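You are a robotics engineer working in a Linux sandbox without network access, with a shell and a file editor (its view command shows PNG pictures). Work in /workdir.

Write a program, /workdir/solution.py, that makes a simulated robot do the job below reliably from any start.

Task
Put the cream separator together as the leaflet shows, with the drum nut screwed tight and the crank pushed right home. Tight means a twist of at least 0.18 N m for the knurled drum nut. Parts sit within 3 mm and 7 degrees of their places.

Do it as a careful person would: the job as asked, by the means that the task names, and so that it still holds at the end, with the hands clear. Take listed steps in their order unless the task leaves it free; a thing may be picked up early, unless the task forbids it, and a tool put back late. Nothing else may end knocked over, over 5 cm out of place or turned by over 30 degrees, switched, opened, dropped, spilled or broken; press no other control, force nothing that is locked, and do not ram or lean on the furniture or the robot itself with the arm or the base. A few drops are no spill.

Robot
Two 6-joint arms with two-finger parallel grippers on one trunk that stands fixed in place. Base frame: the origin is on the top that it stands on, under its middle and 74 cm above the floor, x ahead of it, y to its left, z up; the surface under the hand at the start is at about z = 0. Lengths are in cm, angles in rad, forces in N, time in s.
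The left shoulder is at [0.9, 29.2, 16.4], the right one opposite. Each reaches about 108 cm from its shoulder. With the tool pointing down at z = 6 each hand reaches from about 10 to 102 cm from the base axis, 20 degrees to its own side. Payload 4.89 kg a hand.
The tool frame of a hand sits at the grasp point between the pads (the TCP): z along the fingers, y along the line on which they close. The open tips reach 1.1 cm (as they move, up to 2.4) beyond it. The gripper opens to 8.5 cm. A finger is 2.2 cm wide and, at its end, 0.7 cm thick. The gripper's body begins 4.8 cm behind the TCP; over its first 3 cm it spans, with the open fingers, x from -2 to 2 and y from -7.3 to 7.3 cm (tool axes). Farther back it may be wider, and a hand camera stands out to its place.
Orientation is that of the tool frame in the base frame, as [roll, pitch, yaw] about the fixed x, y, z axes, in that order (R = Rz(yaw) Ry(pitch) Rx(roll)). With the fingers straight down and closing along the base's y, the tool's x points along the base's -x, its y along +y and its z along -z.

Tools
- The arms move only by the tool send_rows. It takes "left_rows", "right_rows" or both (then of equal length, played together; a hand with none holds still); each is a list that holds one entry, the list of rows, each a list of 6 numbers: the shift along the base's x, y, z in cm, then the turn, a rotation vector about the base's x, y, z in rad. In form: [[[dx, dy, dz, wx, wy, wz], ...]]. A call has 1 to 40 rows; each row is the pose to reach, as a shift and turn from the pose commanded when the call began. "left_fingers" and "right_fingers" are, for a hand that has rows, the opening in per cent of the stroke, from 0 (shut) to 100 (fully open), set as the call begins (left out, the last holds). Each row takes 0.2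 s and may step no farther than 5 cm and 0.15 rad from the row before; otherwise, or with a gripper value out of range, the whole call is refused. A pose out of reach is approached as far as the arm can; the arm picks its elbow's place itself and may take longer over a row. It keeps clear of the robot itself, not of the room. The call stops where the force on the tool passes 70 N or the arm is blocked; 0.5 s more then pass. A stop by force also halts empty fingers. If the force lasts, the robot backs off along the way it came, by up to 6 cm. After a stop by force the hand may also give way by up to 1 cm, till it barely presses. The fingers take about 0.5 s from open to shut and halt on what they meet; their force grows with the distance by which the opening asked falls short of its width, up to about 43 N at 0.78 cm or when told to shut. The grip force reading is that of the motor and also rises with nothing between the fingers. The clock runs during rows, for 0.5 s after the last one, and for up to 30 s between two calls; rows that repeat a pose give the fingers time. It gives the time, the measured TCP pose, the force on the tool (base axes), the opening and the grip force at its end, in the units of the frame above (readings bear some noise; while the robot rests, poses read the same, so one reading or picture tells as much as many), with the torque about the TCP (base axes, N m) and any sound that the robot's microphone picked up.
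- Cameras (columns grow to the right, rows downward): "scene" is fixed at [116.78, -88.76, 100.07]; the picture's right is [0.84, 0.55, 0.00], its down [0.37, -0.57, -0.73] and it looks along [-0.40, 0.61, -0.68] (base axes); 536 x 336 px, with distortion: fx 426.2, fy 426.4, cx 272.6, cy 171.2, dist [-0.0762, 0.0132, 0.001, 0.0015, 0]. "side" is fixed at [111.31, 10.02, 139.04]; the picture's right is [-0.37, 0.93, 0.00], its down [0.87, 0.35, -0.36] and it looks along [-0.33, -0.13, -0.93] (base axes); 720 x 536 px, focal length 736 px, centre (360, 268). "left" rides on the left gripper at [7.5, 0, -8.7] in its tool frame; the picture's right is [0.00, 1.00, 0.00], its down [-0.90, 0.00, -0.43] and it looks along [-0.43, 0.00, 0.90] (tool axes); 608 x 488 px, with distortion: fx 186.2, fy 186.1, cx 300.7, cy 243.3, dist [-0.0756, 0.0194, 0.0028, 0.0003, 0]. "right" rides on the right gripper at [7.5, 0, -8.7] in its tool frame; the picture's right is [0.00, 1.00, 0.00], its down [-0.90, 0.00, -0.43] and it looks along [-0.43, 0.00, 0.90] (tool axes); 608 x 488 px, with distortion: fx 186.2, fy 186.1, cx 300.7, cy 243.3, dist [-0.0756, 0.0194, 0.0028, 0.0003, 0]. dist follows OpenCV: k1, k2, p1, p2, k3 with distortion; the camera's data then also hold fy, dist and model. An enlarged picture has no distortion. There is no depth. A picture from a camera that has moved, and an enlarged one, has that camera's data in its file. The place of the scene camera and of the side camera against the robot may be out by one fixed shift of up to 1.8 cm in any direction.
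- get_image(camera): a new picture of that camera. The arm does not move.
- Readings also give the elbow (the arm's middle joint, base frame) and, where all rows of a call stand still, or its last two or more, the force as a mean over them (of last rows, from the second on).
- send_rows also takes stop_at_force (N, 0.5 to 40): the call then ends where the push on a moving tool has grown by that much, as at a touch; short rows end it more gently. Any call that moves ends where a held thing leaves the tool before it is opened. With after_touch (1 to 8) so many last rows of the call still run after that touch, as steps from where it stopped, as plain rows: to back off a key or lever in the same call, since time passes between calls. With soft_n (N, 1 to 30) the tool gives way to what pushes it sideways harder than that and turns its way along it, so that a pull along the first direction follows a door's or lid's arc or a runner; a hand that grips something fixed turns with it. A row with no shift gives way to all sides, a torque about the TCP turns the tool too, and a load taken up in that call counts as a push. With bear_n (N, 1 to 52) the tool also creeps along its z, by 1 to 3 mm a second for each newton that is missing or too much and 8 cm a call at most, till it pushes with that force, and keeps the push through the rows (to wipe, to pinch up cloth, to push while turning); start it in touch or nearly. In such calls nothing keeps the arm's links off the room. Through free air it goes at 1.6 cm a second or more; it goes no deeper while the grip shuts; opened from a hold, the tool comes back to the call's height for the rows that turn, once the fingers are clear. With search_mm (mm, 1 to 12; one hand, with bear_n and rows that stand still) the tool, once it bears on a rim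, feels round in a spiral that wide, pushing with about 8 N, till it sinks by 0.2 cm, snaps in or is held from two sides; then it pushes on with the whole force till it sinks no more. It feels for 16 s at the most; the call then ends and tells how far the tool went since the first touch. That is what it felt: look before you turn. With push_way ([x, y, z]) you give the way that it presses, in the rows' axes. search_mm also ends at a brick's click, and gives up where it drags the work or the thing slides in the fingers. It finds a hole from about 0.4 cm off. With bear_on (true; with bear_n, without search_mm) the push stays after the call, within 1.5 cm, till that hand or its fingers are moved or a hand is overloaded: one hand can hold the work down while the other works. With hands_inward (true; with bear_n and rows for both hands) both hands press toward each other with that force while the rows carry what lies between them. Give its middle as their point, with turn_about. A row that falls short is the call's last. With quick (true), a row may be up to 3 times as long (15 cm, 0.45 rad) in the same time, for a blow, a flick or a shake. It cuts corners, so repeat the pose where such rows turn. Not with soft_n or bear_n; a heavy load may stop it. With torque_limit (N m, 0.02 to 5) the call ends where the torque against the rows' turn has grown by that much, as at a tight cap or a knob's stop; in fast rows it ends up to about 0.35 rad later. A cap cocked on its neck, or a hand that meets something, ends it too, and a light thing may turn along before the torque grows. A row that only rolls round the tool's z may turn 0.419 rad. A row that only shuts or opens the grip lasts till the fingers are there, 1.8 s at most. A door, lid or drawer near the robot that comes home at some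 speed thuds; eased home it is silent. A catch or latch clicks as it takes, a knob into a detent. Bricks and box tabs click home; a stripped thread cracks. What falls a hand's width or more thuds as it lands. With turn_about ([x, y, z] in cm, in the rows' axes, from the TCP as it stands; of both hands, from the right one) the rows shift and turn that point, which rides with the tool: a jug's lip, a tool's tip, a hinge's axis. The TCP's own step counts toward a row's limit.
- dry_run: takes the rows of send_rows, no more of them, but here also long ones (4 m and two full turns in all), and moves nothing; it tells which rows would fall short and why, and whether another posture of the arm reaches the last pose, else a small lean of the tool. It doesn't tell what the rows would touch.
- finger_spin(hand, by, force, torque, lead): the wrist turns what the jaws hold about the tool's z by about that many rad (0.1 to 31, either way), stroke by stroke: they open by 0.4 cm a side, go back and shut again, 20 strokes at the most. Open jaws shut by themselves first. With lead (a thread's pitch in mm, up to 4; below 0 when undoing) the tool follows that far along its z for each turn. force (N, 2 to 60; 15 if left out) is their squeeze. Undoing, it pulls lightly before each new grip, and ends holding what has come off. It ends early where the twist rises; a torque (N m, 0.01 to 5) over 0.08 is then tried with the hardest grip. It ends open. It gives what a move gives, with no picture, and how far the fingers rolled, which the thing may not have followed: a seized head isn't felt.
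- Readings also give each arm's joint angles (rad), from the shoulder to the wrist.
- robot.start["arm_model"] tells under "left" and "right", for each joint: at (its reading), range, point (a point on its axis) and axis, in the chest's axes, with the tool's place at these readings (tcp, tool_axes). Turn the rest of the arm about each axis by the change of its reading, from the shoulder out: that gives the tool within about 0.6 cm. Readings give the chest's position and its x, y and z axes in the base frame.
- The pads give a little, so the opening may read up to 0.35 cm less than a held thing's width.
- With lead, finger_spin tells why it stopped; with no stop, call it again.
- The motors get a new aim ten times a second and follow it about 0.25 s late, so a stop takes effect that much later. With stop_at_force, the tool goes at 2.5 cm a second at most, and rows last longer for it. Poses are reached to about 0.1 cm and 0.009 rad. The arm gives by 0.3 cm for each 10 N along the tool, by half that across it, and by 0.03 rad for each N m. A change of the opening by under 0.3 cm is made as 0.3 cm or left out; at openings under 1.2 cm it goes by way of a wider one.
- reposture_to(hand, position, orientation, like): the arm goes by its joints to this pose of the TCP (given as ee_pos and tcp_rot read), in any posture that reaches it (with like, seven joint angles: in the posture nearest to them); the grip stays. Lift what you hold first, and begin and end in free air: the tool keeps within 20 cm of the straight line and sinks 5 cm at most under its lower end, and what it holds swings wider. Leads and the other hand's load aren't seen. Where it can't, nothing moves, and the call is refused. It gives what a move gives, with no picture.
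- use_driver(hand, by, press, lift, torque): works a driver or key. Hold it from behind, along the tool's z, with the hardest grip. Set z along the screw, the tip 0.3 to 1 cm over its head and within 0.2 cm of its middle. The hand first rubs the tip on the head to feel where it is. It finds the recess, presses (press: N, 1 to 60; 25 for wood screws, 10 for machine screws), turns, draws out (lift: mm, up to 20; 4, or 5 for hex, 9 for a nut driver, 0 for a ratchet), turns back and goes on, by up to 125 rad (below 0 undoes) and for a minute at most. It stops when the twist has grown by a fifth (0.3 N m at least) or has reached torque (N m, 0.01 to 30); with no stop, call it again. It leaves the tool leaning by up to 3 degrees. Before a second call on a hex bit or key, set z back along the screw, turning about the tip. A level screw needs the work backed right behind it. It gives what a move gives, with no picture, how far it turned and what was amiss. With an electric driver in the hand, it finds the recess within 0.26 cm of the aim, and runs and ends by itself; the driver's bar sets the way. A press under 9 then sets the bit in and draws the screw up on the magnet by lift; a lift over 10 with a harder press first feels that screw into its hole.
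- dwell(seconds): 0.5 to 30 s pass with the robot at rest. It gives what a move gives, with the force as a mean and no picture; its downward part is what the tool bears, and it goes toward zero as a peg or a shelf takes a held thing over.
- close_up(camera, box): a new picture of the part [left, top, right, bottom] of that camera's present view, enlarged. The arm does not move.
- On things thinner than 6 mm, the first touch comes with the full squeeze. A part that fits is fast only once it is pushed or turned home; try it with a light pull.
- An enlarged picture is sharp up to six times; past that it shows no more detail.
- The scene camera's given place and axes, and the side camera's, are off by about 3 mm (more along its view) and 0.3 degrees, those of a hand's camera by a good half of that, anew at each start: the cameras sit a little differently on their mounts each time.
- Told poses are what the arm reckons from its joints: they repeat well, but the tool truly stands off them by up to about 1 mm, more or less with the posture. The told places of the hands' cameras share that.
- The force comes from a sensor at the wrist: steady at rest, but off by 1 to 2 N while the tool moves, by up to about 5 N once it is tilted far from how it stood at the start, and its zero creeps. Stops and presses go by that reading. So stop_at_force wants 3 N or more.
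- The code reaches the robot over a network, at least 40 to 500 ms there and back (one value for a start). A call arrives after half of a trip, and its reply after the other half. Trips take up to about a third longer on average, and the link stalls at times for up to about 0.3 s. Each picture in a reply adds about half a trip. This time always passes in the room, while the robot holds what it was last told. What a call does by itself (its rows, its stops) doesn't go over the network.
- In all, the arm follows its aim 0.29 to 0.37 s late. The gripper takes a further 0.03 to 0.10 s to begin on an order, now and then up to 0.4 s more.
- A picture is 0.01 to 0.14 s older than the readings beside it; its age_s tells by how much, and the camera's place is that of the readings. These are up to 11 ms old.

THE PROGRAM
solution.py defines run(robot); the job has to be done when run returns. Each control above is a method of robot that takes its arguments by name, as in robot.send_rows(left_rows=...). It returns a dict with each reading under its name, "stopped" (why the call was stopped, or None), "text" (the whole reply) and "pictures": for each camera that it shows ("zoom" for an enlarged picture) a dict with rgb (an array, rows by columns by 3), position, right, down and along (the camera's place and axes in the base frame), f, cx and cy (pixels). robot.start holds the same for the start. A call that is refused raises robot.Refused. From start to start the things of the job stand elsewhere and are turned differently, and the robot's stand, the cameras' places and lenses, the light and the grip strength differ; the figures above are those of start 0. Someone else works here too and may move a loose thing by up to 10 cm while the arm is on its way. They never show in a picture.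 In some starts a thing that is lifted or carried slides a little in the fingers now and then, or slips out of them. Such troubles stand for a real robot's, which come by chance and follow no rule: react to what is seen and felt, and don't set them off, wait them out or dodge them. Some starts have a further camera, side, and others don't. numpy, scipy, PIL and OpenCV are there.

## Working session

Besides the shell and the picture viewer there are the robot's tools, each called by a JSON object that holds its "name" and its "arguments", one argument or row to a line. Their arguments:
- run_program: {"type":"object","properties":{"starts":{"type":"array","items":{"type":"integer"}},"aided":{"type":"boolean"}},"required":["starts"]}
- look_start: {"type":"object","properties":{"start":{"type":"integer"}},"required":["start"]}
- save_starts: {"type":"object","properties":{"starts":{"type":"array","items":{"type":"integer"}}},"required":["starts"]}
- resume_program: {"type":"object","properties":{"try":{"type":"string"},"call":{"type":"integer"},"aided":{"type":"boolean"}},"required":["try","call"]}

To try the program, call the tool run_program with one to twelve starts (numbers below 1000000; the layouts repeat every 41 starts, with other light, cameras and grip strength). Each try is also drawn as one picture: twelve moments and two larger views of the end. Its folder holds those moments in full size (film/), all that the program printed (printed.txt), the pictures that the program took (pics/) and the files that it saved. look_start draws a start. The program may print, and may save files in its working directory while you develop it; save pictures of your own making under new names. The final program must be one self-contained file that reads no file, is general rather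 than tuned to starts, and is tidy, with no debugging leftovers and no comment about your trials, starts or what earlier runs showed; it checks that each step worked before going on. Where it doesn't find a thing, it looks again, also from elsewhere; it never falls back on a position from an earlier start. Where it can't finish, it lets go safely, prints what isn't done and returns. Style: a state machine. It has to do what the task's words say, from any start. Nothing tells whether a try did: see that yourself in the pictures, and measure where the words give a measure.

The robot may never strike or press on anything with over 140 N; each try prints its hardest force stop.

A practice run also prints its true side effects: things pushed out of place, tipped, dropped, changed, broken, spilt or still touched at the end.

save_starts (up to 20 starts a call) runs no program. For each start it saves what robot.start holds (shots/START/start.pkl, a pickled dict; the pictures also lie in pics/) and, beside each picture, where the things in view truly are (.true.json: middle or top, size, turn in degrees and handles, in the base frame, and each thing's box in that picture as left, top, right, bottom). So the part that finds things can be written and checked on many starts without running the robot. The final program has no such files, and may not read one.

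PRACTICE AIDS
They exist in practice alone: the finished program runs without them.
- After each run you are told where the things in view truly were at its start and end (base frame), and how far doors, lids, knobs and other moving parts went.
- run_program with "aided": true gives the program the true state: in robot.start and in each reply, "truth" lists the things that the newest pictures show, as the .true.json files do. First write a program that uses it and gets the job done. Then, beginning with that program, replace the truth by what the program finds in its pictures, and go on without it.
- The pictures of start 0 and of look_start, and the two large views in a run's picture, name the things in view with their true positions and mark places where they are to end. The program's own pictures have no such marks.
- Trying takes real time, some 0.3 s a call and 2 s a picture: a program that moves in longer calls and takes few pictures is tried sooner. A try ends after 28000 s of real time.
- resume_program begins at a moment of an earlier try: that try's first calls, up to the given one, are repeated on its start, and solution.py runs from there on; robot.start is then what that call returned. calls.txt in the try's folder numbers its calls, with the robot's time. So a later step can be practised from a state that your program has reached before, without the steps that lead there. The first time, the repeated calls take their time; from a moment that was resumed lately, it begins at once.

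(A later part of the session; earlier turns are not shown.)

```bash
cd /workdir/dev; cat d_arm.py; cat g_plan.py
```

```text
# -------------------------------------------------------------------- arms

class Arm:
    """An arm's kinematics, from the model that the robot gives."""

    JOINTS = [0, 1, 3, 4, 5, 6]

    def __init__(self, start, side):
        model = start["arm_model"][side]
        chest = Pose(start["chest position"], np.transpose(start["chest axes"]))
        self.home = np.array(model["at"])[self.JOINTS]
        self.low, self.high = np.array(model["range"])[self.JOINTS].T
        self.points = chest(np.array(model["point"])[self.JOINTS])
        self.axes = unit(np.array(model["axis"])[self.JOINTS]) @ chest.R.T
        axes = Rotation.from_matrix(np.transpose(model["tool_axes"])).as_matrix()
        self.tool = chest @ Pose(model["tcp"], axes)

    def chain(self, joints):
        """The joints' points and axes, and the tool's pose."""
        R, shift, points, axes = np.eye(3), np.zeros(3), [], []
        for point, axis, angle in zip(self.points, self.axes, joints - self.home):
            points.append(R @ point + shift)
            axes.append(R @ axis)
            R = R @ turn(axis * angle)
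            shift = points[-1] - R @ point
        return np.array(points), np.array(axes), Pose(shift, R) @ self.tool

    def solve(self, goal, seed=None):
        """Joint angles for a pose of the tool, with the elbow up, or None."""
        if seed is None:
            upright_goal = Pose(goal.p - 24 * goal.axis - 24 * Z, swing(goal.axis, -Z) @ goal.R)
            seed = self.home.copy()
            swung = heading(upright_goal.p - self.points[0]) - heading(self.tool.p - self.points[0])
            seed[0] += swung * self.axes[0, 2]
            seed[5] += (upright_goal.yaw - self.tool.yaw - swung) * self.axes[5, 2]
        joints = np.array(seed, float)
        for _ in range(25):
            points, axes, tool = self.chain(joints)
            error = np.r_[(goal.p - tool.p) / 30, cv2.Rodrigues(goal.R @ tool.R.T)[0].ravel()]
            if np.abs(error).max() < 1e-3:
                joints[5] = wrap(joints[5])
                inside = (joints > self.low + 0.06).all() and (joints < self.high - 0.06).all()
                sound = joints[2] > 0.35 and np.sin(joints[4]) * np.sign(self.home[4]) > 0.3
                return joints if inside and sound else None
            J = np.c_[np.cross(axes, tool.p - points) / 30, axes].T
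            step = np.linalg.solve(J.T @ J + 1e-4 * np.eye(6), J.T @ error)
            joints += step / max(1.0, np.abs(step).max() / 0.5)
        return None

    def links(self, joints):
        """Spheres (middles, radii) that cover the arm from its shoulder to the gripper's body."""
        (base, shoulder, elbow, wrist1, wrist2, flange), _, tool = self.chain(joints)
        side = unit(shoulder - base)
        upper, wrist3 = elbow + 13.1 * side, flange - 10 * tool.axis
        capsules = [(base, shoulder + 2 * side, 6), (shoulder, upper, 5), (upper + 2 * side, elbow + 2 * side, 6),
                    (elbow, wrist1, 4.2), (wrist1 - 2 * side, wrist2, 4.5), (wrist2 + 0.2 * (wrist2 - wrist3), wrist3, 4.5),
                    (wrist3 - 2 * tool.axis, flange, 4.4)]
        spheres = np.vstack([np.c_[np.linspace(a, b, n), np.full(n, radius)] for a, b, radius in capsules
                             for n in [int(np.linalg.norm(b - a) / 2.5) + 2]])
        return spheres[:, :3], spheres[:, 3]



# ---------------------------------------------------------------- planning

STEEPEST = np.radians(76)  # the tool's greatest lean from the vertical


class Space:
    """The room that the things and the other arm leave to a hand."""

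    def __init__(self, hand, other_arm, other_joints, things):
        self.hand, self.arm = hand, hand.arm
        self.slabs = [thing for thing in things if thing.part in (tray, mat)]
        clouds = [thing.points[thing.shape.points[:, 2] > 1] if thing in self.slabs else thing.points
                  for thing in things if thing.part is not leaflet]
        solid = np.vstack([*clouds, -100 * Z])
        paper = np.vstack([*[thing.points[::3] for thing in things if thing.part is leaflet], -100 * Z])
        self.points = np.vstack([solid, paper])
        self.tree, self.solid, self.paper = cKDTree(self.points), cKDTree(solid), cKDTree(paper)
        self.other, self.other_radii = other_arm.links(other_joints)
        hand_points = other_arm.chain(other_joints)[2](gripper(8.5).points[::100])
        self.other = np.vstack([self.other, hand_points])
        self.other_radii = np.r_[self.other_radii, np.ones(len(hand_points))]

    def floor(self, points, margin=0.3):
        return floor_under(points, self.slabs, margin)

    def headroom(self, points):
        """How far the lowest of these points is over what lies under it."""
        low = points[points[:, 2] < points[:, 2].min() + 1]
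        return float((low[:, 2] - self.floor(low)).min())

    def gripper_room(self, tool, opening):
        """The least distance from the gripper to a thing, up to 1."""
        shape = gripper(opening)
        near = tool.inv()(self.points[self.tree.query_ball_point(tool(shape.middle), shape.radius + 1)])
        near = near[((near > shape.hull.min(axis=0) - 1) & (near < shape.hull.max(axis=0) + 1)).all(axis=1)]
        return float(shape.distance(Pose(), near).min(initial=1.0))

    def room(self, points):
        """The least distance from these points to a thing, the bench or the other arm, up to 3."""
        things = self.tree.query(points, distance_upper_bound=3)[0].min()
        arm = (np.linalg.norm(points[::12, None] - self.other, axis=2) - self.other_radii).min() - 3
        return min(things, self.headroom(points), arm, 3.0)

    def arm_room(self, joints):
        """The least room round the arm's links, and how far the upper arm, which may if it is steep, brushes the leaflet aside."""
        middles, radii = self.arm.links(joints)
        other = (np.linalg.norm(middles[:, None] - self.other, axis=2) - self.other_radii).min(axis=1) - 3
        paper, give = self.paper.query(middles)[0] - 0.5, (radii >= 5) * np.interp(joints[1], (0.45, 0.8), (8, 0))
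        room = np.min([self.solid.query(middles)[0], other, middles[:, 2] - 0.8, paper + give], axis=0)
        return float((room - radii).min()), float(np.max(radii - paper, initial=0))

    def posture(self, tool, shifts, sweep=0.0):
        """The joints for a pose that the arm can take and leave by these shifts, and what the posture costs; or None."""
        joints = self.arm.solve(tool)
        if joints is None or joints[5] + sweep > self.arm.high[5] - 0.1:
            return None
        shifted = [self.arm.solve(tool.shifted(shift), joints) for shift in shifts]
        if any(other is None for other in shifted):
            return None
        rooms, brushes = zip(*[self.arm_room(other) for other in [joints, *shifted]])
        spare = np.minimum(joints - self.arm.low, self.arm.high - joints).min()
        stretch = crowding(joints[2] - 0.35, 0.5) + crowding(abs(np.sin(joints[4])) - 0.3, 0.3)
        cost = crowding(min(rooms), 4) + 1.2 * max(brushes) + crowding(spare, 0.5) + stretch
        return (joints, cost) if min(rooms) > 1.0 else None


def crowding(room, wanted):
    """What it costs to have less room than wanted."""
    return 3 * np.maximum(1 - room / wanted, 0) ** 2


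def lean_of(tool):
    return np.pi - tool.tilt


class Plan:
    """A pose for a hand's tool and what it costs, with the joints for it, the grip and the thing's pose in the tool."""

    def __init__(self, cost, hand, tool, joints, grip=None, hold=None):
        self.cost, self.hand, self.tool, self.joints, self.grip, self.hold = cost, hand, tool, joints, grip, hold


def plan_release(space, grip, hold, poses, back, joints, sweep=0.0, good=0.0):
    """The best of these poses in which to let a held thing go. It comes to them from back (a vector) away."""
    tools = [pose @ hold.inv() for pose in poses]
    start, best = space.arm.chain(joints)[2], None
    tools.sort(key=lambda tool: np.linalg.norm(rotvec_of(tool.R @ start.R.T)))
    for tool in tools:
        if lean_of(tool) > STEEPEST or space.headroom(tool(gripper(grip.open).hull)) < 0.05:
            continue
        posture = space.posture(tool, [back + 2 * Z, 5 * grip.way_out(tool)], sweep)
        if posture is None:
            continue
        cost = posture[1] + 0.08 * np.abs(posture[0] - joints).sum() + 0.3 * lean_of(tool)
        if best and cost >= best.cost:
            continue
        shifts = [0.3 * unit(back), 0.35 * back, 0.7 * back, back, 3 * grip.way_out(tool)]
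        room = min(space.gripper_room(tool.shifted(shift), grip.open) for shift in shifts)
        body = gripper(grip.open).points[::5]
        cost += crowding(room, 0.5) + crowding(space.room(tool(body[body[:, 2] < -4.5])), 2)
        if room > 0.08 and (best is None or cost < best.cost):
            best = Plan(cost, space.hand, tool, posture[0], grip, hold)
            if cost < good:
                break
    return best


def plan_seating(space, grip, hold, step, machine, joints, good=0.0):
    """How to bring a held part to its place on the machine (a pose). One that is to be turned is held end on."""
    if step.sweep and hold.axis[2] > -0.99:
        return None
    drop = step.drop + grip.drop
    seat = machine @ step.seat.shifted(step.way * drop)
    poses = [seat @ Pose(R=turn(Z * yaw)) for yaw in np.arange(0, FULL - 0.01, step.part.period or np.pi / 8)]
    return plan_release(space, grip, hold, poses, machine.R @ step.way * (step.travel - drop), joints, step.sweep, good)


def plan_push(space, point, way, back):
    """How to push with the side of the shut fingers, just under a point, against the level direction way, from back away."""
    tips, plans = gripper(0.0).points[gripper(0.0).points[:, 2] > tip_reach(0.0) - 0.01], []
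    for lean, aside, roll in itertools.product((0.08, 0.15, 0.3, 0.6, 0.9), (0, 0.6, -0.6, 1.2, -1.2), (1, -1)):
        tool = Pose(R=turn(Z * (heading(way) + aside)) @ turn(Y * lean) @ DOWN @ np.diag([roll, roll, 1]))
        depth = tool(tips) @ way
        tool = tool.shifted(point - Z * (0.9 if aside else 0.65) - tool(tips)[depth < depth.min() + 0.05].mean(axis=0))
        posture = space.posture(tool, [way * back, way * back + 2 * Z])
        if posture and space.gripper_room(tool.shifted(way * 0.5), 0.0) > 0.5:
            moves = 0.1 * np.abs(posture[0] - space.hand.joints).sum()
            plans.append(Plan(posture[1] + 3 * lean + 3 * abs(aside) + moves, space.hand, tool, posture[0]))
    return min(plans, key=lambda plan: plan.cost, default=None)


def plan_pour(space, hold, spots):
    """Where to roll a held thing over about the tool's axis, as low over one of these spots as can be; or None."""
    body, plans = gripper(6.0).points[::7], []
    body = np.vstack([body @ turn(Z * angle) for angle in np.arange(12) * FULL / 12])
    for (spot, cost), yaw in itertools.product(spots, np.arange(12) * FULL / 12):
        R = turn(Z * yaw) @ hold.R.T
        tool = Pose(spot + Z * (1.2 - (body @ R[2]).min()), R)
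        posture = space.room(tool(body)) > 0.3 and space.posture(tool, [4 * Z])
        if posture:
            plans.append(Plan(cost + posture[1], space.hand, tool, posture[0]))
    return min(plans, key=lambda plan: plan.cost, default=None)


def plan_drag(space, thing, bench, shunned):
    """How to set the shut fingers on a thing, and the level direction in which it has most room; or None.

    Directions like a shunned one count for less.
    """
    points, inward = thing.points, unit(np.r_[bench.mean(axis=0) - thing.middle[:2], 0])

    def freedom(way):
        room = sum(space.tree.query(points[::3] + way * d, distance_upper_bound=2)[0].clip(0, 2).min() for d in (1, 2.5, 4))
        return room + way @ inward - 2 * sum(way @ other > 0.7 for other in shunned)

    way = max((level(angle) for angle in np.arange(12) * FULL / 12), key=freedom)
    aim, plans = thing.middle + 0.3 * thing.shape.radius * way, []
    for point in sorted(points[::max(len(points) // 60, 1)], key=lambda point: np.linalg.norm((point - aim)[:2])):
        top = points[np.linalg.norm((points - point)[:, :2], axis=1) < 1.0, 2].max()
        for yaw in np.arange(-3, 5) * np.pi / 4:
            tool = pointing_down(np.r_[point[:2], top + tip_reach(0.0)], yaw)
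            own = gripper(0.0).distance(tool.shifted(Z * 0.6), points).min()
            posture = own > 0.2 and space.gripper_room(tool, 0.0) > 0.3 and space.posture(tool, [4 * Z, 4 * way])
            if posture:
                room = min(space.gripper_room(tool.shifted(way * d), 0.0) for d in (0, 2, 4))
                plans.append(Plan(posture[1] + crowding(room, 1) + 0.1 * abs(yaw), space.hand, tool, posture[0]))
        if plans:
            return min(plans, key=lambda plan: plan.cost), way
    return None


def free_spots(space, thing, bench):
    """A few flat places with room for this thing, each with its cost. bench gives two corners of the bench's top."""
    reach = min(thing.shape.radius, 4)
    spots = np.stack(np.meshgrid(*[np.arange(low + reach + 2, high - reach - 2, 1.5) for low, high in bench.T], [0.0]), -1).reshape(-1, 3)
    spots[:, 2] = space.floor(spots, reach)
    room = cKDTree(space.points[:, :2]).query(spots[:, :2])[0] - reach
    usable = (room > 0.8) & (spots[:, 2] == space.floor(spots, -reach))
    overhead, brink = space.tree.query(spots + 18 * Z)[0], np.abs(spots[:, None, :2] - bench).min(axis=(1, 2))
    costs = (0.02 * np.linalg.norm(spots - thing.middle, axis=1) + 0.5 * (crowding(room, 7) + crowding(overhead, 22))
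             + crowding(brink, 14) + crowding(spots[:, 0] - bench[0, 0], 25))
    chosen = []
    for i in np.flatnonzero(usable)[np.argsort(costs[usable])]:
        if len(chosen) < 8 and all(np.linalg.norm(spots[i] - other) > 9 for other, _ in chosen):
            chosen.append((spots[i], costs[i]))
    return chosen


def grasps(thing, grips):
    """The poses of the tool that may take a thing as it lies, each with its cost and grip."""
    pose = thing.pose
    if thing.part.period == 0 and pose.tilt > 0.05:
        pose = pose @ Pose(R=turn(Z * heading(np.cross(pose.R.T @ Z, Z))))
    for grip in grips:
        for cost, local in grip.holds:
            tool = pose @ local
            if lean_of(tool) < STEEPEST - 0.08 and abs(tool.R[2, 1]) < 0.45:
                yield cost + lean_of(tool) ** 2 + 2 * abs(tool.R[2, 1]), tool, grip


def plan_grasp(space, thing, tool, grip):
    """The plan to take a thing with the tool at this pose, or None if there is no room for it."""
    out = grip.way_out(tool)
    if min(space.headroom(tool(gripper(w).hull)) for w in (grip.open, grip.width)) < 0.04:
        return None
    if min(gripper(grip.open).distance(tool.shifted(out * d), thing.points).min() for d in (0, 1, 2.5)) < 0.03:
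        return None
    room = min(space.gripper_room(tool.shifted(shift), grip.open) for shift in (0 * out, 2 * out, 4 * out, 2.5 * Z))
    posture = space.posture(tool, [6 * Z, 6 * out]) if room > 0.12 else None
    if posture is None:
        return None
    cost = crowding(room, 1.0) + posture[1] + 0.05 * abs(posture[0][5] - space.hand.joints[5])
    return Plan(cost, space.hand, tool, posture[0], grip, tool.inv() @ thing.pose)


class Handling:
    """A search for a cheap chain of grasps and set-downs that brings a part to its place on the machine.

    Each branch is a generator that yields what it expects the whole chain to cost before it does more work; the
    branch that expects least goes on.
    """

    DETOUR = 8.0  # what a set-down and a new grasp cost
    FAIR = 1.5  # a set-down or a later grasp that costs less than this is followed up at once

    def __init__(self, spaces, step, machine, axes, spots):
        self.spaces, self.step, self.part, self.machine, self.spots = spaces, step, step.part, machine, spots
        self.queue, self.order, self.visited, self.seatings, self.places = [], itertools.count(), set(), {}, {}
        self.chain, self.cost = None, np.inf
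        self.rests = [*self.part.rests, *([] if self.part.at_rest(axes) else [axes])]  # it may be moved as it lies
        self.followed = [0] * len(self.rests)  # set-downs that led nowhere so far make more of their kind wait
        self.aside = None  # some way to put the part down

    def advance(self, branch):
        expected = next(branch, None)
        if expected is not None:
            heapq.heappush(self.queue, (expected, next(self.order), branch))

    def solve(self):
        """The first plan of the chain, or None."""
        for _ in range(150000):
            if self.queue and not self.chain:
                self.advance(heapq.heappop(self.queue)[2])
        return self.chain and self.chain[0]

    def key(self, label, pose):
        return (label, *np.round(np.r_[pose.p, pose.axis, pose.R[:, 0] * bool(self.part.period)], 2))

    def seating(self, space, grip, hold):
        """What it costs to bring the part to its place, held like this."""
        key = self.key(space, hold)
        if key not in self.seatings:
            plan = plan_seating(space, grip, hold, self.step, self.machine, space.hand.joints, good=0.5)
            self.seatings[key] = plan.cost if plan else np.inf
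        return self.seatings[key]

    def onward(self, lying, spaces, limit):
        """The least that it costs, up to limit, to take the part as it lies and bring it straight to its place.

        The grasp is tried in each of spaces; with none, it only has to clear the ground.
        """
        for cost, tool, grip in sorted(grasps(lying, self.part.grips), key=lambda grasp: grasp[0]):
            if cost < limit and tool(gripper(grip.open).hull)[:, 2].min() > lying.bottom:
                for space in self.spaces:
                    total = cost + self.seating(space, grip, tool.inv() @ lying.pose)
                    if total < limit and space in spaces:
                        plan = plan_grasp(space, lying, tool, grip)
                        total += max(plan.cost - self.FAIR, 0) if plan else np.inf
                    limit = min(limit, total)
        return limit

    def outlooks(self):
        """For each of the part's rests, the least that it costs to go on from there."""
        least = [self.onward(Thing(self.part, resting(self.part.shape, R)), (), 2 * self.DETOUR) for R in self.rests]
        return np.minimum(least, min(least) + self.DETOUR)

    def take(self, space, thing, grips, cost=0.0, chain=(), shunned=()):
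        """Adds the ways to take a thing with one hand. Those like a shunned pose of the tool cost more."""
        for more, tool, grip in grasps(thing, grips):
            more += 1.5 * sum(np.trace(tool.R @ other.R.T) > 2.75 for other in shunned)
            self.advance(self.grasp(space, thing, tool, grip, cost + more, chain))

    def grasp(self, space, thing, tool, grip, cost, chain):
        yield cost
        hold = tool.inv() @ thing.pose
        seating = self.seating(space, grip, hold)
        ahead = seating if seating < np.inf else self.DETOUR + min(self.outlooks)
        yield cost + ahead
        plan = self.key(space, hold) not in self.visited and plan_grasp(space, thing, tool, grip)
        if plan:
            cost, chain = cost + plan.cost - self.FAIR * bool(chain), (*chain, plan)
            yield cost + ahead - 0.25
            if seating < np.inf:
                self.chain, self.cost = chain, cost + seating
            else:
                self.put(space, grip, plan.hold, cost, chain)

    def put(self, space, grip, hold, cost=0.0, chain=()):
        """Adds the ways to put the held part down in one of its rests. It may topple the last of the way."""
        if self.key(space, hold) in self.visited:
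            return
        self.visited.add(self.key(space, hold))
        for rank, rest in enumerate(self.rests):
            if not self.part.period:
                rest = rest @ turn(Z * (heading(-rest[2]) - heading(hold.R[2])))
            fingers, rights = rest @ hold.R[2], self.part.rights * (rest[2, 2] > 0.99)
            lean = np.arccos(np.clip(-fingers[2], -1, 1))
            for topple in {max(lean - limit, 0) for limit in np.radians([58, 70]) if lean - limit <= rights}:
                R = turn(unit(np.cross(fingers, -Z)) * topple) @ rest
                for (spot, more), yaw in itertools.product(self.spots, np.arange(12) * FULL / 12):
                    more += self.DETOUR + 3 * topple + 5 * max(lean - topple - 1.02, 0)
                    held, lying = (resting(self.part.shape, turn(Z * yaw) @ axes, gap) for axes, gap in ((R, 0.15), (rest, 0)))
                    held, lying = (pose.shifted(spot - pose(self.part.shape.middle) * [1, 1, 0]) for pose in (held, lying))
                    self.advance(self.release(space, grip, hold, rank, held, lying, cost + more, chain))

    def release(self, space, grip, hold, rank, held, lying, cost, chain):
        yield cost + self.outlooks[rank]
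        place = self.key(rank, lying)
        if place not in self.places:
            thing = Thing(self.part, lying)
            clear = space.tree.query(thing.points[::3], distance_upper_bound=1)[0].min() > 0.8
            self.places[place] = self.onward(thing, self.spaces, min(self.outlooks) + self.DETOUR) if clear else None
        ahead, charged = self.places[place], -1
        if ahead is None:
            return
        while charged < self.followed[rank] and place not in self.visited:
            charged = self.followed[rank]
            yield cost + ahead + 0.5 * charged
        joints = chain[-1].joints if chain else space.hand.joints
        plan = place not in self.visited and plan_release(space, grip, hold, [held], 3 * Z, joints)
        if plan:
            cost, self.aside = cost + plan.cost - self.FAIR, self.aside or plan
            yield cost + ahead + 0.5 * charged
            if place not in self.visited:
                self.visited.add(place)
                self.followed[rank] += 1
                for taker in self.spaces:
                    self.take(taker, Thing(self.part, lying), self.part.grips, cost + 0.5 * (taker is not space), (*chain, plan))


def plan_route(space, goal, opening, joints=None):
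    """Legs that take the hand, and what it holds, up, across and down to goal by the lowest clear way; or None.

    Where no straight way across is clear, it goes round.
    """
    hand, arm = space.hand, space.arm
    joints = arm.solve(goal, joints)
    if joints is None or space.arm_room(joints)[0] < 0.5:
        return None
    allowed = max(space.arm_room(end)[1] for end in (hand.joints, joints)) + 0.5
    body = np.vstack([gripper(width).points[::7] for width in {hand.opening, hand.opening if opening is None else opening}])
    if hand.held:
        body = np.vstack([body, hand.hold(hand.held.shape.points[::3])])

    def corners(pose, seed):
        for rise in (0, 2, 4.5, 8, 12, 17, 23, 30):
            corner = pose.shifted(Z * rise)
            seed = arm.solve(corner, seed)
            if seed is None or (rise and space.arm_room(seed)[0] < 0):
                return
            if space.room(corner(body)) > 0.5:
                yield rise, corner, seed

    def across(first, last):
        (_, a, from_joints), (_, b, to_joints) = first, last
        count = int(max(np.linalg.norm(b.p - a.p) / 2, np.abs(to_joints - from_joints).max() / 0.15)) + 2
        between = np.linspace(from_joints, to_joints, count + 1)[1:-1]
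        poses = [arm.chain(joints)[2] for joints in between]
        for i in sorted(range(len(poses)), key=lambda i: (i % 4, abs(i - count / 2))):
            from_ends = min(np.linalg.norm(poses[i].p - end.p) + 8 * np.linalg.norm(rotvec_of(poses[i].R @ end.R.T))
                            for end in (a, b))
            room, brush = space.arm_room(between[i])
            if space.room(poses[i](body)) < min(0.4 + 0.3 * from_ends, 2) or room < 0.3 or brush > allowed:
                return None
        return [*poses, b]

    def detours(pairs):
        chance = np.random.default_rng(0)
        for spread in np.linspace(0.1, 0.6, 400 if pairs else 0):
            first, last = pairs[chance.integers(len(pairs))]
            via = first[2] + chance.uniform(0.2, 0.8) * (last[2] - first[2]) + chance.normal(0, spread, 6) * [1, 1, 1, 1, 0.5, 0.5]
            pose = arm.chain(via)[2]
            if lean_of(pose) < STEEPEST and arm.solve(pose, via) is not None and space.room(pose(body)) > 2.5:
                yield first, (0, pose, via), last

    pairs = sorted(itertools.product(corners(hand.pose, hand.joints), corners(goal, joints)), key=lambda pair: pair[0][0] + pair[1][0])
    for stops in itertools.chain(pairs, detours(pairs)):
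        paths = list(itertools.takewhile(bool, itertools.starmap(across, zip(stops, stops[1:]))))
        if len(paths) == len(stops) - 1:
            return [stops[0][1]] * (stops[0][0] > 0) + paths + [goal] * (stops[-1][0] > 0)
    return None
```

{"name": "run_program", "arguments": {
  "starts": [42,46,50,51,53,54,56,57,58,59],
  "aided": true
}}

```text
start 42: the program ran to its end; ended at 2704 s after 777 calls; force stops 0; side effects: none; picture: runs/042_start42/film.png
truly, at the start (base frame, cm): separator stand middle [51.8, 15.2, 5.2], turned 11.0 degrees; drum bottom middle [34.4, -28.6, 5.7], turned 90.0 degrees; drum seal middle [34.4, -20.2, 1.9], turned 90.0 degrees; milk distributor middle [33.6, -13.4, 3.1], turned -90.0 degrees; cone disc middle [58.9, -34.3, 1.3], turned 152.0 degrees; cone disc middle [59.6, -20.2, 2.5], turned 90.0 degrees; cone disc middle [59.6, -11.8, 2.5], turned 90.0 degrees; cone disc middle [61.6, 2.7, 1.3], turned 76.0 degrees; cone disc middle [51.2, -28.6, 2.5], turned 90.0 degrees; cone disc middle [51.2, -20.2, 2.5], turned 90.0 degrees; cone disc middle [51.2, -11.8, 2.5], turned 90.0 degrees; brass cone middle [51.2, -3.4, 2.8], turned 90.0 degrees; drum hood middle [36.3, 13.7, 3.2], turned 82.0 degrees; milk float middle [42.8, -20.2, 1.8], turned 90.0 degrees; milk stopper middle [41.5, -14.5, 1.4], turned 63.0 degrees; separator crank middle [42.9, -3.5, 1.8], turned 90.0 degrees
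truly, at the end (base frame, cm): separator stand middle [51.7, 15.1, 5.2], turned 10.0 degrees; drum bottom middle [49.5, 14.7, 10.7], turned 98.0 degrees; drum seal middle [49.4, 14.7, 7.8], turned 64.0 degrees; milk distributor middle [49.4, 14.7, 10.3], turned -60.0 degrees; cone disc middle [49.5, 14.8, 11.8], turned -153.0 degrees; cone disc middle [49.4, 14.8, 10.9], turned 121.0 degrees; cone disc middle [49.4, 14.8, 9.9], turned 120.0 degrees; cone disc middle [49.4, 14.7, 9.4], turned 85.0 degrees; cone disc middle [49.5, 14.8, 11.3], turned 121.0 degrees; cone disc middle [49.4, 14.8, 10.4], turned 121.0 degrees; cone disc middle [49.4, 14.7, 8.9], turned 122.0 degrees; brass cone middle [49.5, 14.7, 12.6], turned 98.0 degrees; drum hood middle [49.4, 14.7, 11.1], turned 82.0 degrees; milk float middle [49.6, 15.0, 18.1], turned 128.0 degrees; milk stopper middle [49.5, 14.7, 23.5], turned 17.0 degrees; separator crank middle [61.3, 16.9, 4.9], turned 11.0 degrees
seal: no way to take it
steel spout: the fingers missed it
steel spout: it isn't where it was
steel spout: the fingers missed it
steel spout: it isn't where it was
steel spout: the fingers missed it
steel spout: there is no room to take it
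steel spout: the fingers missed it
float chamber: it isn't where it was
stopper: it has left the fingers
crank: put down to be taken anew
crank: it has left the fingers
crank: it has left the fingers
crank: not found
crank: it isn't in its place
crank: put down to be taken anew
Not in place: stopper

start 46: the program ran to its end; ended at 2220 s after 721 calls; force stops 0; side effects: sep tap on the floor; picture: runs/042_start46/film.png
truly, at the start (base frame, cm): separator stand middle [49.6, 2.6, 5.2], turned 83.0 degrees; drum bottom middle [27.9, -33.1, 4.9], turned 157.0 degrees; drum seal middle [39.4, -30.2, 1.9], turned 90.0 degrees; milk distributor middle [41.2, -21.9, 3.1], turned 131.0 degrees; cone disc middle [69.4, -40.5, 1.5], turned 8.0 degrees; cone disc middle [64.6, -30.2, 2.5], turned 90.0 degrees; cone disc middle [64.6, -21.8, 2.5], turned 90.0 degrees; cone disc middle [62.9, 3.2, 0.8], turned 41.0 degrees; cone disc middle [56.2, -38.6, 2.5], turned 90.0 degrees; cone disc middle [56.2, -30.2, 2.5], turned 90.0 degrees; cone disc middle [56.2, -21.8, 2.5], turned 90.0 degrees; brass cone middle [56.2, -13.4, 2.8], turned 90.0 degrees; drum hood middle [39.4, -13.4, 4.0], turned 90.0 degrees; milk float middle [47.8, -30.2, 1.8], turned 90.0 degrees; milk stopper middle [68.3, -16.3, 1.3], turned -21.0 degrees; separator crank middle [47.9, -13.5, 1.8], turned 90.0 degrees
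truly, at the end (base frame, cm): separator stand middle [49.6, 2.6, 5.2], turned 83.0 degrees; drum bottom middle [49.3, 0.3, 10.7], turned 169.0 degrees; drum seal middle [49.3, 0.3, 7.8], turned 67.0 degrees; milk distributor middle [49.3, 0.3, 10.3], turned 144.0 degrees; cone disc middle [49.3, 0.3, 11.8], turned 129.0 degrees; cone disc middle [49.3, 0.4, 10.9], turned 124.0 degrees; cone disc middle [49.4, 0.4, 9.9], turned 102.0 degrees; cone disc middle [49.4, 0.3, 8.9], turned 31.0 degrees; cone disc middle [49.4, 0.3, 11.3], turned 125.0 degrees; cone disc middle [49.3, 0.4, 10.4], turned 125.0 degrees; cone disc middle [49.3, 0.3, 9.4], turned 102.0 degrees; brass cone middle [49.3, 0.3, 12.6], turned 100.0 degrees; drum hood middle [49.3, 0.4, 11.1], turned 83.0 degrees; milk float middle [49.4, 0.3, 18.1], turned 101.0 degrees; milk stopper middle [159.7, -10.6, -73.4], turned 79.0 degrees; separator crank middle [48.3, -13.5, 1.8], turned 88.0 degrees
cone disc: it has left the fingers
hood: it has left the fingers
tank: it has left the fingers
stopper: it has left the fingers
stopper: not found
stopper: it isn't in its place
stopper: not found
stopper: it isn't in its place
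stopper: not found
stopper: it isn't in its place
stopper: not found
Not in place: stopper, crank

start 50: the program ran to its end; ended at 1357 s after 427 calls; force stops 0; side effects: none; picture: runs/042_start50/film.png
truly, at the start (base frame, cm): separator stand middle [62.6, 0.8, 5.2], turned -26.0 degrees; drum bottom middle [44.4, -43.6, 5.7], turned 90.0 degrees; drum seal middle [44.4, -35.2, 1.9], turned 90.0 degrees; milk distributor middle [45.0, -28.4, 3.1], turned -91.0 degrees; cone disc middle [73.4, -45.7, 1.6], turned -41.0 degrees; cone disc middle [69.6, -35.2, 2.5], turned 90.0 degrees; cone disc middle [69.6, -26.8, 2.5], turned 90.0 degrees; cone disc middle [71.1, -14.5, 1.6], turned 166.0 degrees; cone disc middle [61.2, -43.6, 2.5], turned 90.0 degrees; cone disc middle [61.2, -35.2, 2.5], turned 90.0 degrees; cone disc middle [61.2, -26.8, 2.5], turned 90.0 degrees; brass cone middle [61.2, -18.4, 2.8], turned 90.0 degrees; drum hood middle [44.4, -18.4, 4.0], turned 90.0 degrees; milk float middle [53.4, -39.3, 1.8], turned 43.0 degrees; milk stopper middle [55.1, -29.7, 1.4], turned -3.0 degrees; separator crank middle [52.9, -18.5, 1.8], turned 90.0 degrees
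truly, at the end (base frame, cm): separator stand middle [62.5, 0.7, 5.2], turned -27.0 degrees; drum bottom middle [60.5, 1.8, 10.7], turned 58.0 degrees; drum seal middle [60.5, 1.8, 7.8], turned 8.0 degrees; milk distributor middle [60.5, 1.8, 10.3], turned -77.0 degrees; cone disc middle [60.4, 1.8, 11.8], turned -5.0 degrees; cone disc middle [60.5, 1.8, 10.9], turned 105.0 degrees; cone disc middle [60.5, 1.8, 9.9], turned 105.0 degrees; cone disc middle [60.5, 1.8, 9.4], turned -179.0 degrees; cone disc middle [60.5, 1.8, 11.3], turned 128.0 degrees; cone disc middle [60.5, 1.7, 10.4], turned 128.0 degrees; cone disc middle [60.5, 1.8, 8.9], turned 105.0 degrees; brass cone middle [60.4, 1.8, 12.6], turned 104.0 degrees; drum hood middle [60.4, 1.8, 11.1], turned 87.0 degrees; milk float middle [60.4, 1.9, 18.1], turned 85.0 degrees; milk stopper middle [60.4, 1.8, 23.5], turned 156.0 degrees; separator crank middle [71.2, -3.7, 4.9], turned -27.0 degrees
crank: put down to be taken anew
The separator is put together.

start 51: the program ran to its end; ended at 1478 s after 474 calls; force stops 0; side effects: none; picture: runs/042_start51/film.png
truly, at the start (base frame, cm): separator stand middle [54.9, -4.1, 5.2], turned -135.0 degrees; drum bottom middle [33.5, -36.4, 4.9], turned -66.0 degrees; drum seal middle [44.4, -40.2, 1.9], turned 90.0 degrees; milk distributor middle [46.4, -31.2, 3.1], turned 162.0 degrees; cone disc middle [74.6, -51.7, 1.3], turned 110.0 degrees; cone disc middle [69.6, -40.2, 2.5], turned 90.0 degrees; cone disc middle [69.6, -31.8, 2.5], turned 90.0 degrees; cone disc middle [69.6, -23.4, 2.5], turned 90.0 degrees; cone disc middle [60.0, -54.1, 1.4], turned -151.0 degrees; cone disc middle [61.2, -40.2, 2.5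], turned 90.0 degrees; cone disc middle [61.2, -31.8, 2.5], turned 90.0 degrees; brass cone middle [71.1, 5.2, 1.1], turned 43.0 degrees; drum hood middle [44.4, -23.4, 4.0], turned 90.0 degrees; milk float middle [52.8, -40.2, 1.8], turned 90.0 degrees; milk stopper middle [54.4, -34.7, 1.4], turned 142.0 degrees; separator crank middle [52.9, -23.5, 1.8], turned 90.0 degrees
truly, at the end (base frame, cm): separator stand middle [54.9, -4.1, 5.2], turned -135.0 degrees; drum bottom middle [64.7, -10.6, 3.0], turned -123.0 degrees; drum seal middle [64.7, -7.7, 3.0], turned 9.0 degrees; milk distributor middle [64.7, -10.3, 3.0], turned 2.0 degrees; cone disc middle [64.7, -11.9, 2.8], turned 5.0 degrees; cone disc middle [64.7, -10.9, 2.9], turned 79.0 degrees; cone disc middle [64.7, -9.9, 2.9], turned 176.0 degrees; cone disc middle [64.7, -9.4, 2.9], turned 176.0 degrees; cone disc middle [64.7, -11.4, 2.9], turned -2.0 degrees; cone disc middle [64.7, -10.4, 2.9], turned 56.0 degrees; cone disc middle [64.6, -8.9, 2.9], turned 170.0 degrees; brass cone middle [64.7, -12.8, 2.9], turned -179.0 degrees; drum hood middle [64.7, -11.0, 3.0], turned 176.0 degrees; milk float middle [52.8, -40.2, 1.8], turned 90.0 degrees; milk stopper middle [54.4, -34.7, 1.4], turned 142.0 degrees; separator crank middle [52.9, -23.5, 1.8], turned 90.0 degrees
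seal: the fingers missed it
drum nut: it has left the fingers
drum nut: it doesn't get tight
drum nut: it doesn't sit in its place
drum nut: it lies the wrong way up
drum nut: put down to be taken anew
drum nut: it isn't where it was
drum nut: it isn't where it was
drum nut: it isn't where it was
drum nut: it isn't where it was
drum nut: it isn't where it was
drum nut: it isn't where it was
drum nut: it isn't where it was
drum nut: it isn't where it was
drum nut: it isn't where it was
Not in place: drum nut, steel spout, cream spout, float chamber, float, tank, stopper, crank

start 53: the program ran to its end; ended at 1818 s after 677 calls; force stops 0; side effects: none; picture: runs/042_start53/film.png
truly, at the start (base frame, cm): separator stand middle [44.9, 9.5, 5.2], turned 88.0 degrees; drum bottom middle [30.6, -35.8, 5.7], turned -42.0 degrees; drum seal middle [34.4, -25.2, 1.9], turned 90.0 degrees; milk distributor middle [34.4, -16.8, 3.1], turned 90.0 degrees; cone disc middle [64.8, -35.6, 1.4], turned 125.0 degrees; cone disc middle [59.6, -25.2, 2.5], turned 90.0 degrees; cone disc middle [59.6, -16.8, 2.5], turned 90.0 degrees; cone disc middle [57.9, 19.8, 0.8], turned -62.0 degrees; cone disc middle [51.2, -33.6, 2.5], turned 90.0 degrees; cone disc middle [51.2, -25.2, 2.5], turned 90.0 degrees; cone disc middle [51.2, -16.8, 2.5], turned 90.0 degrees; brass cone middle [55.8, 10.1, 1.1], turned -177.0 degrees; drum hood middle [34.4, -8.4, 4.0], turned 90.0 degrees; milk float middle [43.6, -31.0, 1.8], turned 160.0 degrees; milk stopper middle [41.3, -19.9, 1.4], turned 73.0 degrees; separator crank middle [42.9, -8.5, 1.8], turned 90.0 degrees
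truly, at the end (base frame, cm): separator stand middle [44.9, 9.5, 5.2], turned 88.0 degrees; drum bottom middle [44.8, 7.3, 10.7], turned -4.0 degrees; drum seal middle [44.9, 7.2, 7.8], turned 75.0 degrees; milk distributor middle [44.9, 7.3, 10.3], turned 110.0 degrees; cone disc middle [44.9, 7.3, 10.9], turned 168.0 degrees; cone disc middle [44.9, 7.3, 9.9], turned 132.0 degrees; cone disc middle [44.9, 7.2, 11.8], turned -56.0 degrees; cone disc middle [44.9, 7.2, 11.3], turned -65.0 degrees; cone disc middle [44.9, 7.2, 10.4], turned 124.0 degrees; cone disc middle [44.9, 7.3, 9.4], turned 107.0 degrees; cone disc middle [44.9, 7.3, 8.9], turned 109.0 degrees; brass cone middle [44.8, 7.2, 12.6], turned -177.0 degrees; drum hood middle [44.8, 7.3, 11.1], turned 107.0 degrees; milk float middle [44.8, 7.2, 18.1], turned -178.0 degrees; milk stopper middle [44.8, 7.2, 23.5], turned 86.0 degrees; separator crank middle [45.1, 19.3, 4.9], turned 89.0 degrees
seal: no way to take it
seal: there is no room to take it
seal: there is no room to take it
cone disc: it has left the fingers
cone disc: it isn't in its place
cone disc: put down to be taken anew
drum nut: not found
drum nut: it isn't in its place
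drum nut: not found
drum nut: it isn't in its place
drum nut: it has left the fingers
float chamber: the fingers missed it
crank: put down to be taken anew
crank: put down to be taken anew
The separator is put together.

start 54: the program ran to its end; ended at 1326 s after 451 calls; force stops 1, the hardest at 72 N; side effects: none; picture: runs/042_start54/film.png
truly, at the start (base frame, cm): separator stand middle [44.0, 12.1, 5.2], turned 90.0 degrees; drum bottom middle [22.6, -22.3, 4.9], turned 135.0 degrees; drum seal middle [34.4, -25.2, 1.9], turned 90.0 degrees; milk distributor middle [34.4, -16.8, 3.1], turned 90.0 degrees; cone disc middle [63.9, -33.6, 1.6], turned -144.0 degrees; cone disc middle [59.6, -25.2, 2.5], turned 90.0 degrees; cone disc middle [59.6, -16.8, 2.5], turned 90.0 degrees; cone disc middle [61.6, -2.5, 1.3], turned -173.0 degrees; cone disc middle [51.2, -33.6, 2.5], turned 90.0 degrees; cone disc middle [51.2, -25.2, 2.5], turned 90.0 degrees; cone disc middle [51.2, -16.8, 2.5], turned 90.0 degrees; brass cone middle [55.9, 7.1, 1.1], turned 17.0 degrees; drum hood middle [34.4, -8.4, 4.0], turned 90.0 degrees; milk float middle [42.8, -25.2, 1.8], turned 90.0 degrees; milk stopper middle [42.8, -16.8, 4.6], turned 90.0 degrees; separator crank middle [42.9, -8.5, 1.8], turned 90.0 degrees
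truly, at the end (base frame, cm): separator stand middle [44.0, 12.1, 5.2], turned 90.0 degrees; drum bottom middle [58.8, -0.1, 3.0], turned -107.0 degrees; drum seal middle [55.9, 0.6, 3.0], turned -108.0 degrees; milk distributor middle [58.4, 0.0, 2.9], turned 122.0 degrees; cone disc middle [60.1, -0.3, 2.8], turned 77.0 degrees; cone disc middle [58.5, 0.0, 2.9], turned 78.0 degrees; cone disc middle [57.5, 0.3, 2.9], turned 85.0 degrees; cone disc middle [59.1, -0.1, 2.9], turned 76.0 degrees; cone disc middle [59.6, -0.2, 2.9], turned 76.0 degrees; cone disc middle [58.0, 0.1, 2.9], turned 78.0 degrees; cone disc middle [57.0, 0.3, 2.9], turned 82.0 degrees; brass cone middle [60.9, -0.5, 2.9], turned -104.0 degrees; drum hood middle [59.2, -0.1, 3.0], turned -111.0 degrees; milk float middle [42.6, -25.0, 1.8], turned 90.0 degrees; milk stopper middle [42.6, -16.6, 4.6], turned 90.0 degrees; separator crank middle [42.7, -8.3, 1.8], turned 90.0 degrees
drum nut: it doesn't get tight
drum nut: it doesn't sit in its place
drum nut: it lies the wrong way up
drum nut: it has left the fingers
drum nut: it isn't in its place
drum nut: put down to be taken anew
drum nut: not found
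drum nut: it isn't in its place
drum nut: put down to be taken anew
drum nut: it isn't where it was
Not in place: drum nut, steel spout, cream spout, float chamber, float, tank, stopper, crank

start 56: the program ran to its end; ended at 793 s after 289 calls; force stops 0; side effects: none; picture: runs/042_start56/film.png
truly, at the start (base frame, cm): separator stand middle [53.5, 4.0, 5.2], turned -53.0 degrees; drum bottom middle [31.8, -45.7, 4.9], turned 47.0 degrees; drum seal middle [44.4, -35.2, 1.9], turned 90.0 degrees; milk distributor middle [44.4, -26.8, 3.1], turned 90.0 degrees; cone disc middle [73.9, -46.8, 1.3], turned 68.0 degrees; cone disc middle [71.6, -38.4, 1.6], turned 165.0 degrees; cone disc middle [69.6, -26.8, 2.5], turned 90.0 degrees; cone disc middle [69.4, -12.9, 1.4], turned -137.0 degrees; cone disc middle [65.5, -46.2, 1.6], turned 169.0 degrees; cone disc middle [61.2, -35.2, 2.5], turned 90.0 degrees; cone disc middle [61.2, -26.8, 2.5], turned 90.0 degrees; brass cone middle [70.7, 11.7, 1.1], turned 35.0 degrees; drum hood middle [44.4, -16.9, 4.0], turned -98.0 degrees; milk float middle [54.3, -34.0, 1.8], turned 54.0 degrees; milk stopper middle [50.8, -25.6, 1.4], turned -25.0 degrees; separator crank middle [52.9, -18.5, 1.8], turned 90.0 degrees
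truly, at the end (base frame, cm): separator stand middle [53.5, 4.0, 5.2], turned -53.0 degrees; drum bottom middle [52.1, 5.8, 10.7], turned 129.0 degrees; drum seal middle [30.3, -13.9, 0.5], turned 118.0 degrees; milk distributor middle [44.2, -24.6, 3.1], turned 90.0 degrees; cone disc middle [73.8, -46.9, 1.3], turned 70.0 degrees; cone disc middle [71.3, -38.5, 1.6], turned 165.0 degrees; cone disc middle [69.3, -26.9, 2.5], turned 90.0 degrees; cone disc middle [69.3, -12.9, 1.4], turned -139.0 degrees; cone disc middle [65.2, -46.3, 1.6], turned 169.0 degrees; cone disc middle [60.9, -35.2, 2.5], turned 90.0 degrees; cone disc middle [61.0, -26.9, 2.5], turned 90.0 degrees; brass cone middle [70.7, 11.7, 1.1], turned 35.0 degrees; drum hood middle [44.2, -16.9, 4.0], turned -98.0 degrees; milk float middle [50.4, -38.6, 1.8], turned 50.0 degrees; milk stopper middle [50.5, -25.7, 1.4], turned -26.0 degrees; separator crank middle [52.7, -18.5, 1.8], turned 90.0 degrees
seal: the fingers missed it
seal: there is no room to take it
seal: the fingers missed it
seal: it isn't where it was
seal: not found
seal: it isn't in its place
seal: not found
seal: it isn't in its place
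seal: not found
Not in place: seal, distributor, cone disc, cone disc, cone disc, cone disc, cone disc, cone disc, cone disc, brass cone, hood, drum nut, steel spout, cream spout, float chamber, float, tank, stopper, crank

start 57: the program ran to its end; ended at 1331 s after 454 calls; force stops 0; side effects: none; picture: runs/042_start57/film.png
truly, at the start (base frame, cm): separator stand middle [55.5, -2.0, 5.2], turned 107.0 degrees; drum bottom middle [33.3, -38.8, 4.9], turned 88.0 degrees; drum seal middle [44.4, -40.2, 1.9], turned 90.0 degrees; milk distributor middle [42.2, -30.9, 3.1], turned 123.0 degrees; cone disc middle [67.1, -52.6, 1.6], turned 175.0 degrees; cone disc middle [69.6, -40.2, 2.5], turned 90.0 degrees; cone disc middle [69.6, -31.8, 2.5], turned 90.0 degrees; cone disc middle [69.1, -10.1, 0.8], turned -168.0 degrees; cone disc middle [58.0, -51.9, 1.6], turned -60.0 degrees; cone disc middle [61.2, -40.2, 2.5], turned 90.0 degrees; cone disc middle [61.2, -31.8, 2.5], turned 90.0 degrees; brass cone middle [66.3, -22.0, 1.9], turned -121.0 degrees; drum hood middle [44.4, -23.4, 4.0], turned 90.0 degrees; milk float middle [52.8, -40.2, 1.8], turned 90.0 degrees; milk stopper middle [53.4, -34.6, 1.4], turned 119.0 degrees; separator crank middle [52.9, -23.5, 1.8], turned 90.0 degrees
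truly, at the end (base frame, cm): separator stand middle [55.5, -2.0, 5.2], turned 107.0 degrees; drum bottom middle [56.2, -4.3, 10.7], turned 106.0 degrees; drum seal middle [56.1, -4.2, 7.8], turned 124.0 degrees; milk distributor middle [56.1, -4.3, 10.3], turned 139.0 degrees; cone disc middle [56.1, -4.3, 11.8], turned -148.0 degrees; cone disc middle [56.1, -4.3, 10.9], turned 127.0 degrees; cone disc middle [56.1, -4.3, 9.9], turned 126.0 degrees; cone disc middle [56.1, -4.3, 8.9], turned -154.0 degrees; cone disc middle [56.2, -4.3, 11.3], turned -22.0 degrees; cone disc middle [56.1, -4.3, 10.4], turned 127.0 degrees; cone disc middle [56.1, -4.3, 9.4], turned 105.0 degrees; brass cone middle [56.2, -4.2, 12.6], turned -105.0 degrees; drum hood middle [56.1, -4.2, 11.1], turned 121.0 degrees; milk float middle [56.2, -4.3, 18.1], turned 131.0 degrees; milk stopper middle [56.1, -4.4, 23.5], turned 104.0 degrees; separator crank middle [52.7, 7.3, 4.9], turned 107.0 degrees
stopper: put down to be taken anew
crank: it isn't where it was
crank: put down to be taken anew
crank: put down to be taken anew
The separator is put together.

start 58: the program ran to its end; ended at 120 s after 69 calls; force stops 0; side effects: none; picture: runs/042_start58/film.png
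truly, at the start (base frame, cm): separator stand middle [42.9, 2.0, 5.2], turned -154.0 degrees; drum bottom middle [23.8, -36.0, 4.9], turned -2.0 degrees; drum seal middle [34.4, -30.2, 1.9], turned 90.0 degrees; milk distributor middle [34.4, -21.8, 3.1], turned 90.0 degrees; cone disc middle [61.2, -42.1, 1.6], turned -43.0 degrees; cone disc middle [62.2, -32.9, 1.6], turned 83.0 degrees; cone disc middle [63.8, -21.2, 1.6], turned -109.0 degrees; cone disc middle [45.1, 18.4, 0.8], turned -75.0 degrees; cone disc middle [48.9, -43.4, 1.5], turned 172.0 degrees; cone disc middle [51.2, -30.2, 2.5], turned 90.0 degrees; cone disc middle [51.2, -21.8, 2.5], turned 90.0 degrees; brass cone middle [58.4, -5.4, 1.1], turned 179.0 degrees; drum hood middle [34.4, -13.4, 4.0], turned 90.0 degrees; milk float middle [42.8, -30.2, 1.8], turned 90.0 degrees; milk stopper middle [43.0, -23.9, 1.4], turned -101.0 degrees; separator crank middle [42.9, -13.5, 1.8], turned 90.0 degrees
truly, at the end (base frame, cm): separator stand middle [42.9, 2.0, 5.2], turned -154.0 degrees; drum bottom middle [23.8, -36.0, 4.9], turned -2.0 degrees; drum seal middle [34.4, -30.2, 1.9], turned 90.0 degrees; milk distributor middle [34.4, -21.8, 3.1], turned 90.0 degrees; cone disc middle [61.2, -42.1, 1.6], turned -43.0 degrees; cone disc middle [62.2, -32.9, 1.6], turned 83.0 degrees; cone disc middle [63.8, -21.2, 1.6], turned -109.0 degrees; cone disc middle [45.1, 18.4, 0.8], turned -75.0 degrees; cone disc middle [48.9, -43.4, 1.5], turned 172.0 degrees; cone disc middle [51.2, -30.2, 2.5], turned 90.0 degrees; cone disc middle [51.2, -21.8, 2.5], turned 90.0 degrees; brass cone middle [58.4, -5.4, 1.1], turned 179.0 degrees; drum hood middle [34.4, -13.4, 4.0], turned 90.0 degrees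; milk float middle [42.8, -30.2, 1.8], turned 90.0 degrees; milk stopper middle [43.0, -23.9, 1.4], turned -101.0 degrees; separator crank middle [42.9, -13.5, 1.8], turned 90.0 degrees
Not in place: drum bottom, seal, distributor, cone disc, cone disc, cone disc, cone disc, cone disc, cone disc, cone disc, brass cone, hood, drum nut, steel spout, cream spout, float chamber, float, tank, stopper, crank

start 59: the program ran to its end; ended at 1431 s after 502 calls; force stops 0; side effects: none; picture: runs/042_start59/film.png
truly, at the start (base frame, cm): separator stand middle [43.7, 14.5, 5.2], turned -98.0 degrees; drum bottom middle [22.0, -23.7, 4.9], turned -55.0 degrees; drum seal middle [34.4, -25.2, 1.9], turned 90.0 degrees; milk distributor middle [38.8, -16.7, 3.1], turned -25.0 degrees; cone disc middle [58.6, -39.6, 1.3], turned -23.0 degrees; cone disc middle [61.3, -29.9, 1.6], turned 15.0 degrees; cone disc middle [61.7, -20.5, 1.6], turned -68.0 degrees; cone disc middle [61.8, 11.2, 0.8], turned -154.0 degrees; cone disc middle [51.2, -33.6, 2.5], turned 90.0 degrees; cone disc middle [51.2, -25.2, 2.5], turned 90.0 degrees; cone disc middle [51.2, -16.8, 2.5], turned 90.0 degrees; brass cone middle [61.3, 2.0, 1.1], turned 96.0 degrees; drum hood middle [34.4, -8.4, 4.0], turned 90.0 degrees; milk float middle [44.5, -29.1, 1.8], turned -11.0 degrees; milk stopper middle [65.0, -9.2, 1.2], turned -112.0 degrees; separator crank middle [42.9, -8.5, 1.8], turned 90.0 degrees
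truly, at the end (base frame, cm): separator stand middle [43.7, 14.5, 5.2], turned -98.0 degrees; drum bottom middle [44.0, 16.8, 10.7], turned -10.0 degrees; drum seal middle [43.9, 16.7, 7.8], turned 119.0 degrees; milk distributor middle [44.0, 16.8, 10.3], turned 12.0 degrees; cone disc middle [44.0, 16.8, 11.8], turned 34.0 degrees; cone disc middle [44.0, 16.7, 10.9], turned 50.0 degrees; cone disc middle [44.0, 16.7, 9.4], turned -30.0 degrees; cone disc middle [44.0, 16.7, 9.9], turned -139.0 degrees; cone disc middle [44.0, 16.7, 11.3], turned 151.0 degrees; cone disc middle [44.0, 16.7, 10.4], turned 127.0 degrees; cone disc middle [44.0, 16.7, 8.9], turned 104.0 degrees; brass cone middle [43.9, 16.8, 12.6], turned 110.0 degrees; drum hood middle [44.0, 16.8, 11.1], turned 106.0 degrees; milk float middle [44.2, 16.8, 18.1], turned 27.0 degrees; milk stopper middle [44.1, 16.7, 23.5], turned 81.0 degrees; separator crank middle [42.3, 4.8, 4.9], turned -98.0 degrees
drum bottom: the fingers missed it
seal: the fingers missed it
steel spout: it has left the fingers
stopper: it has left the fingers
crank: it isn't where it was
crank: it doesn't sit in its place
The separator is put together.
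```

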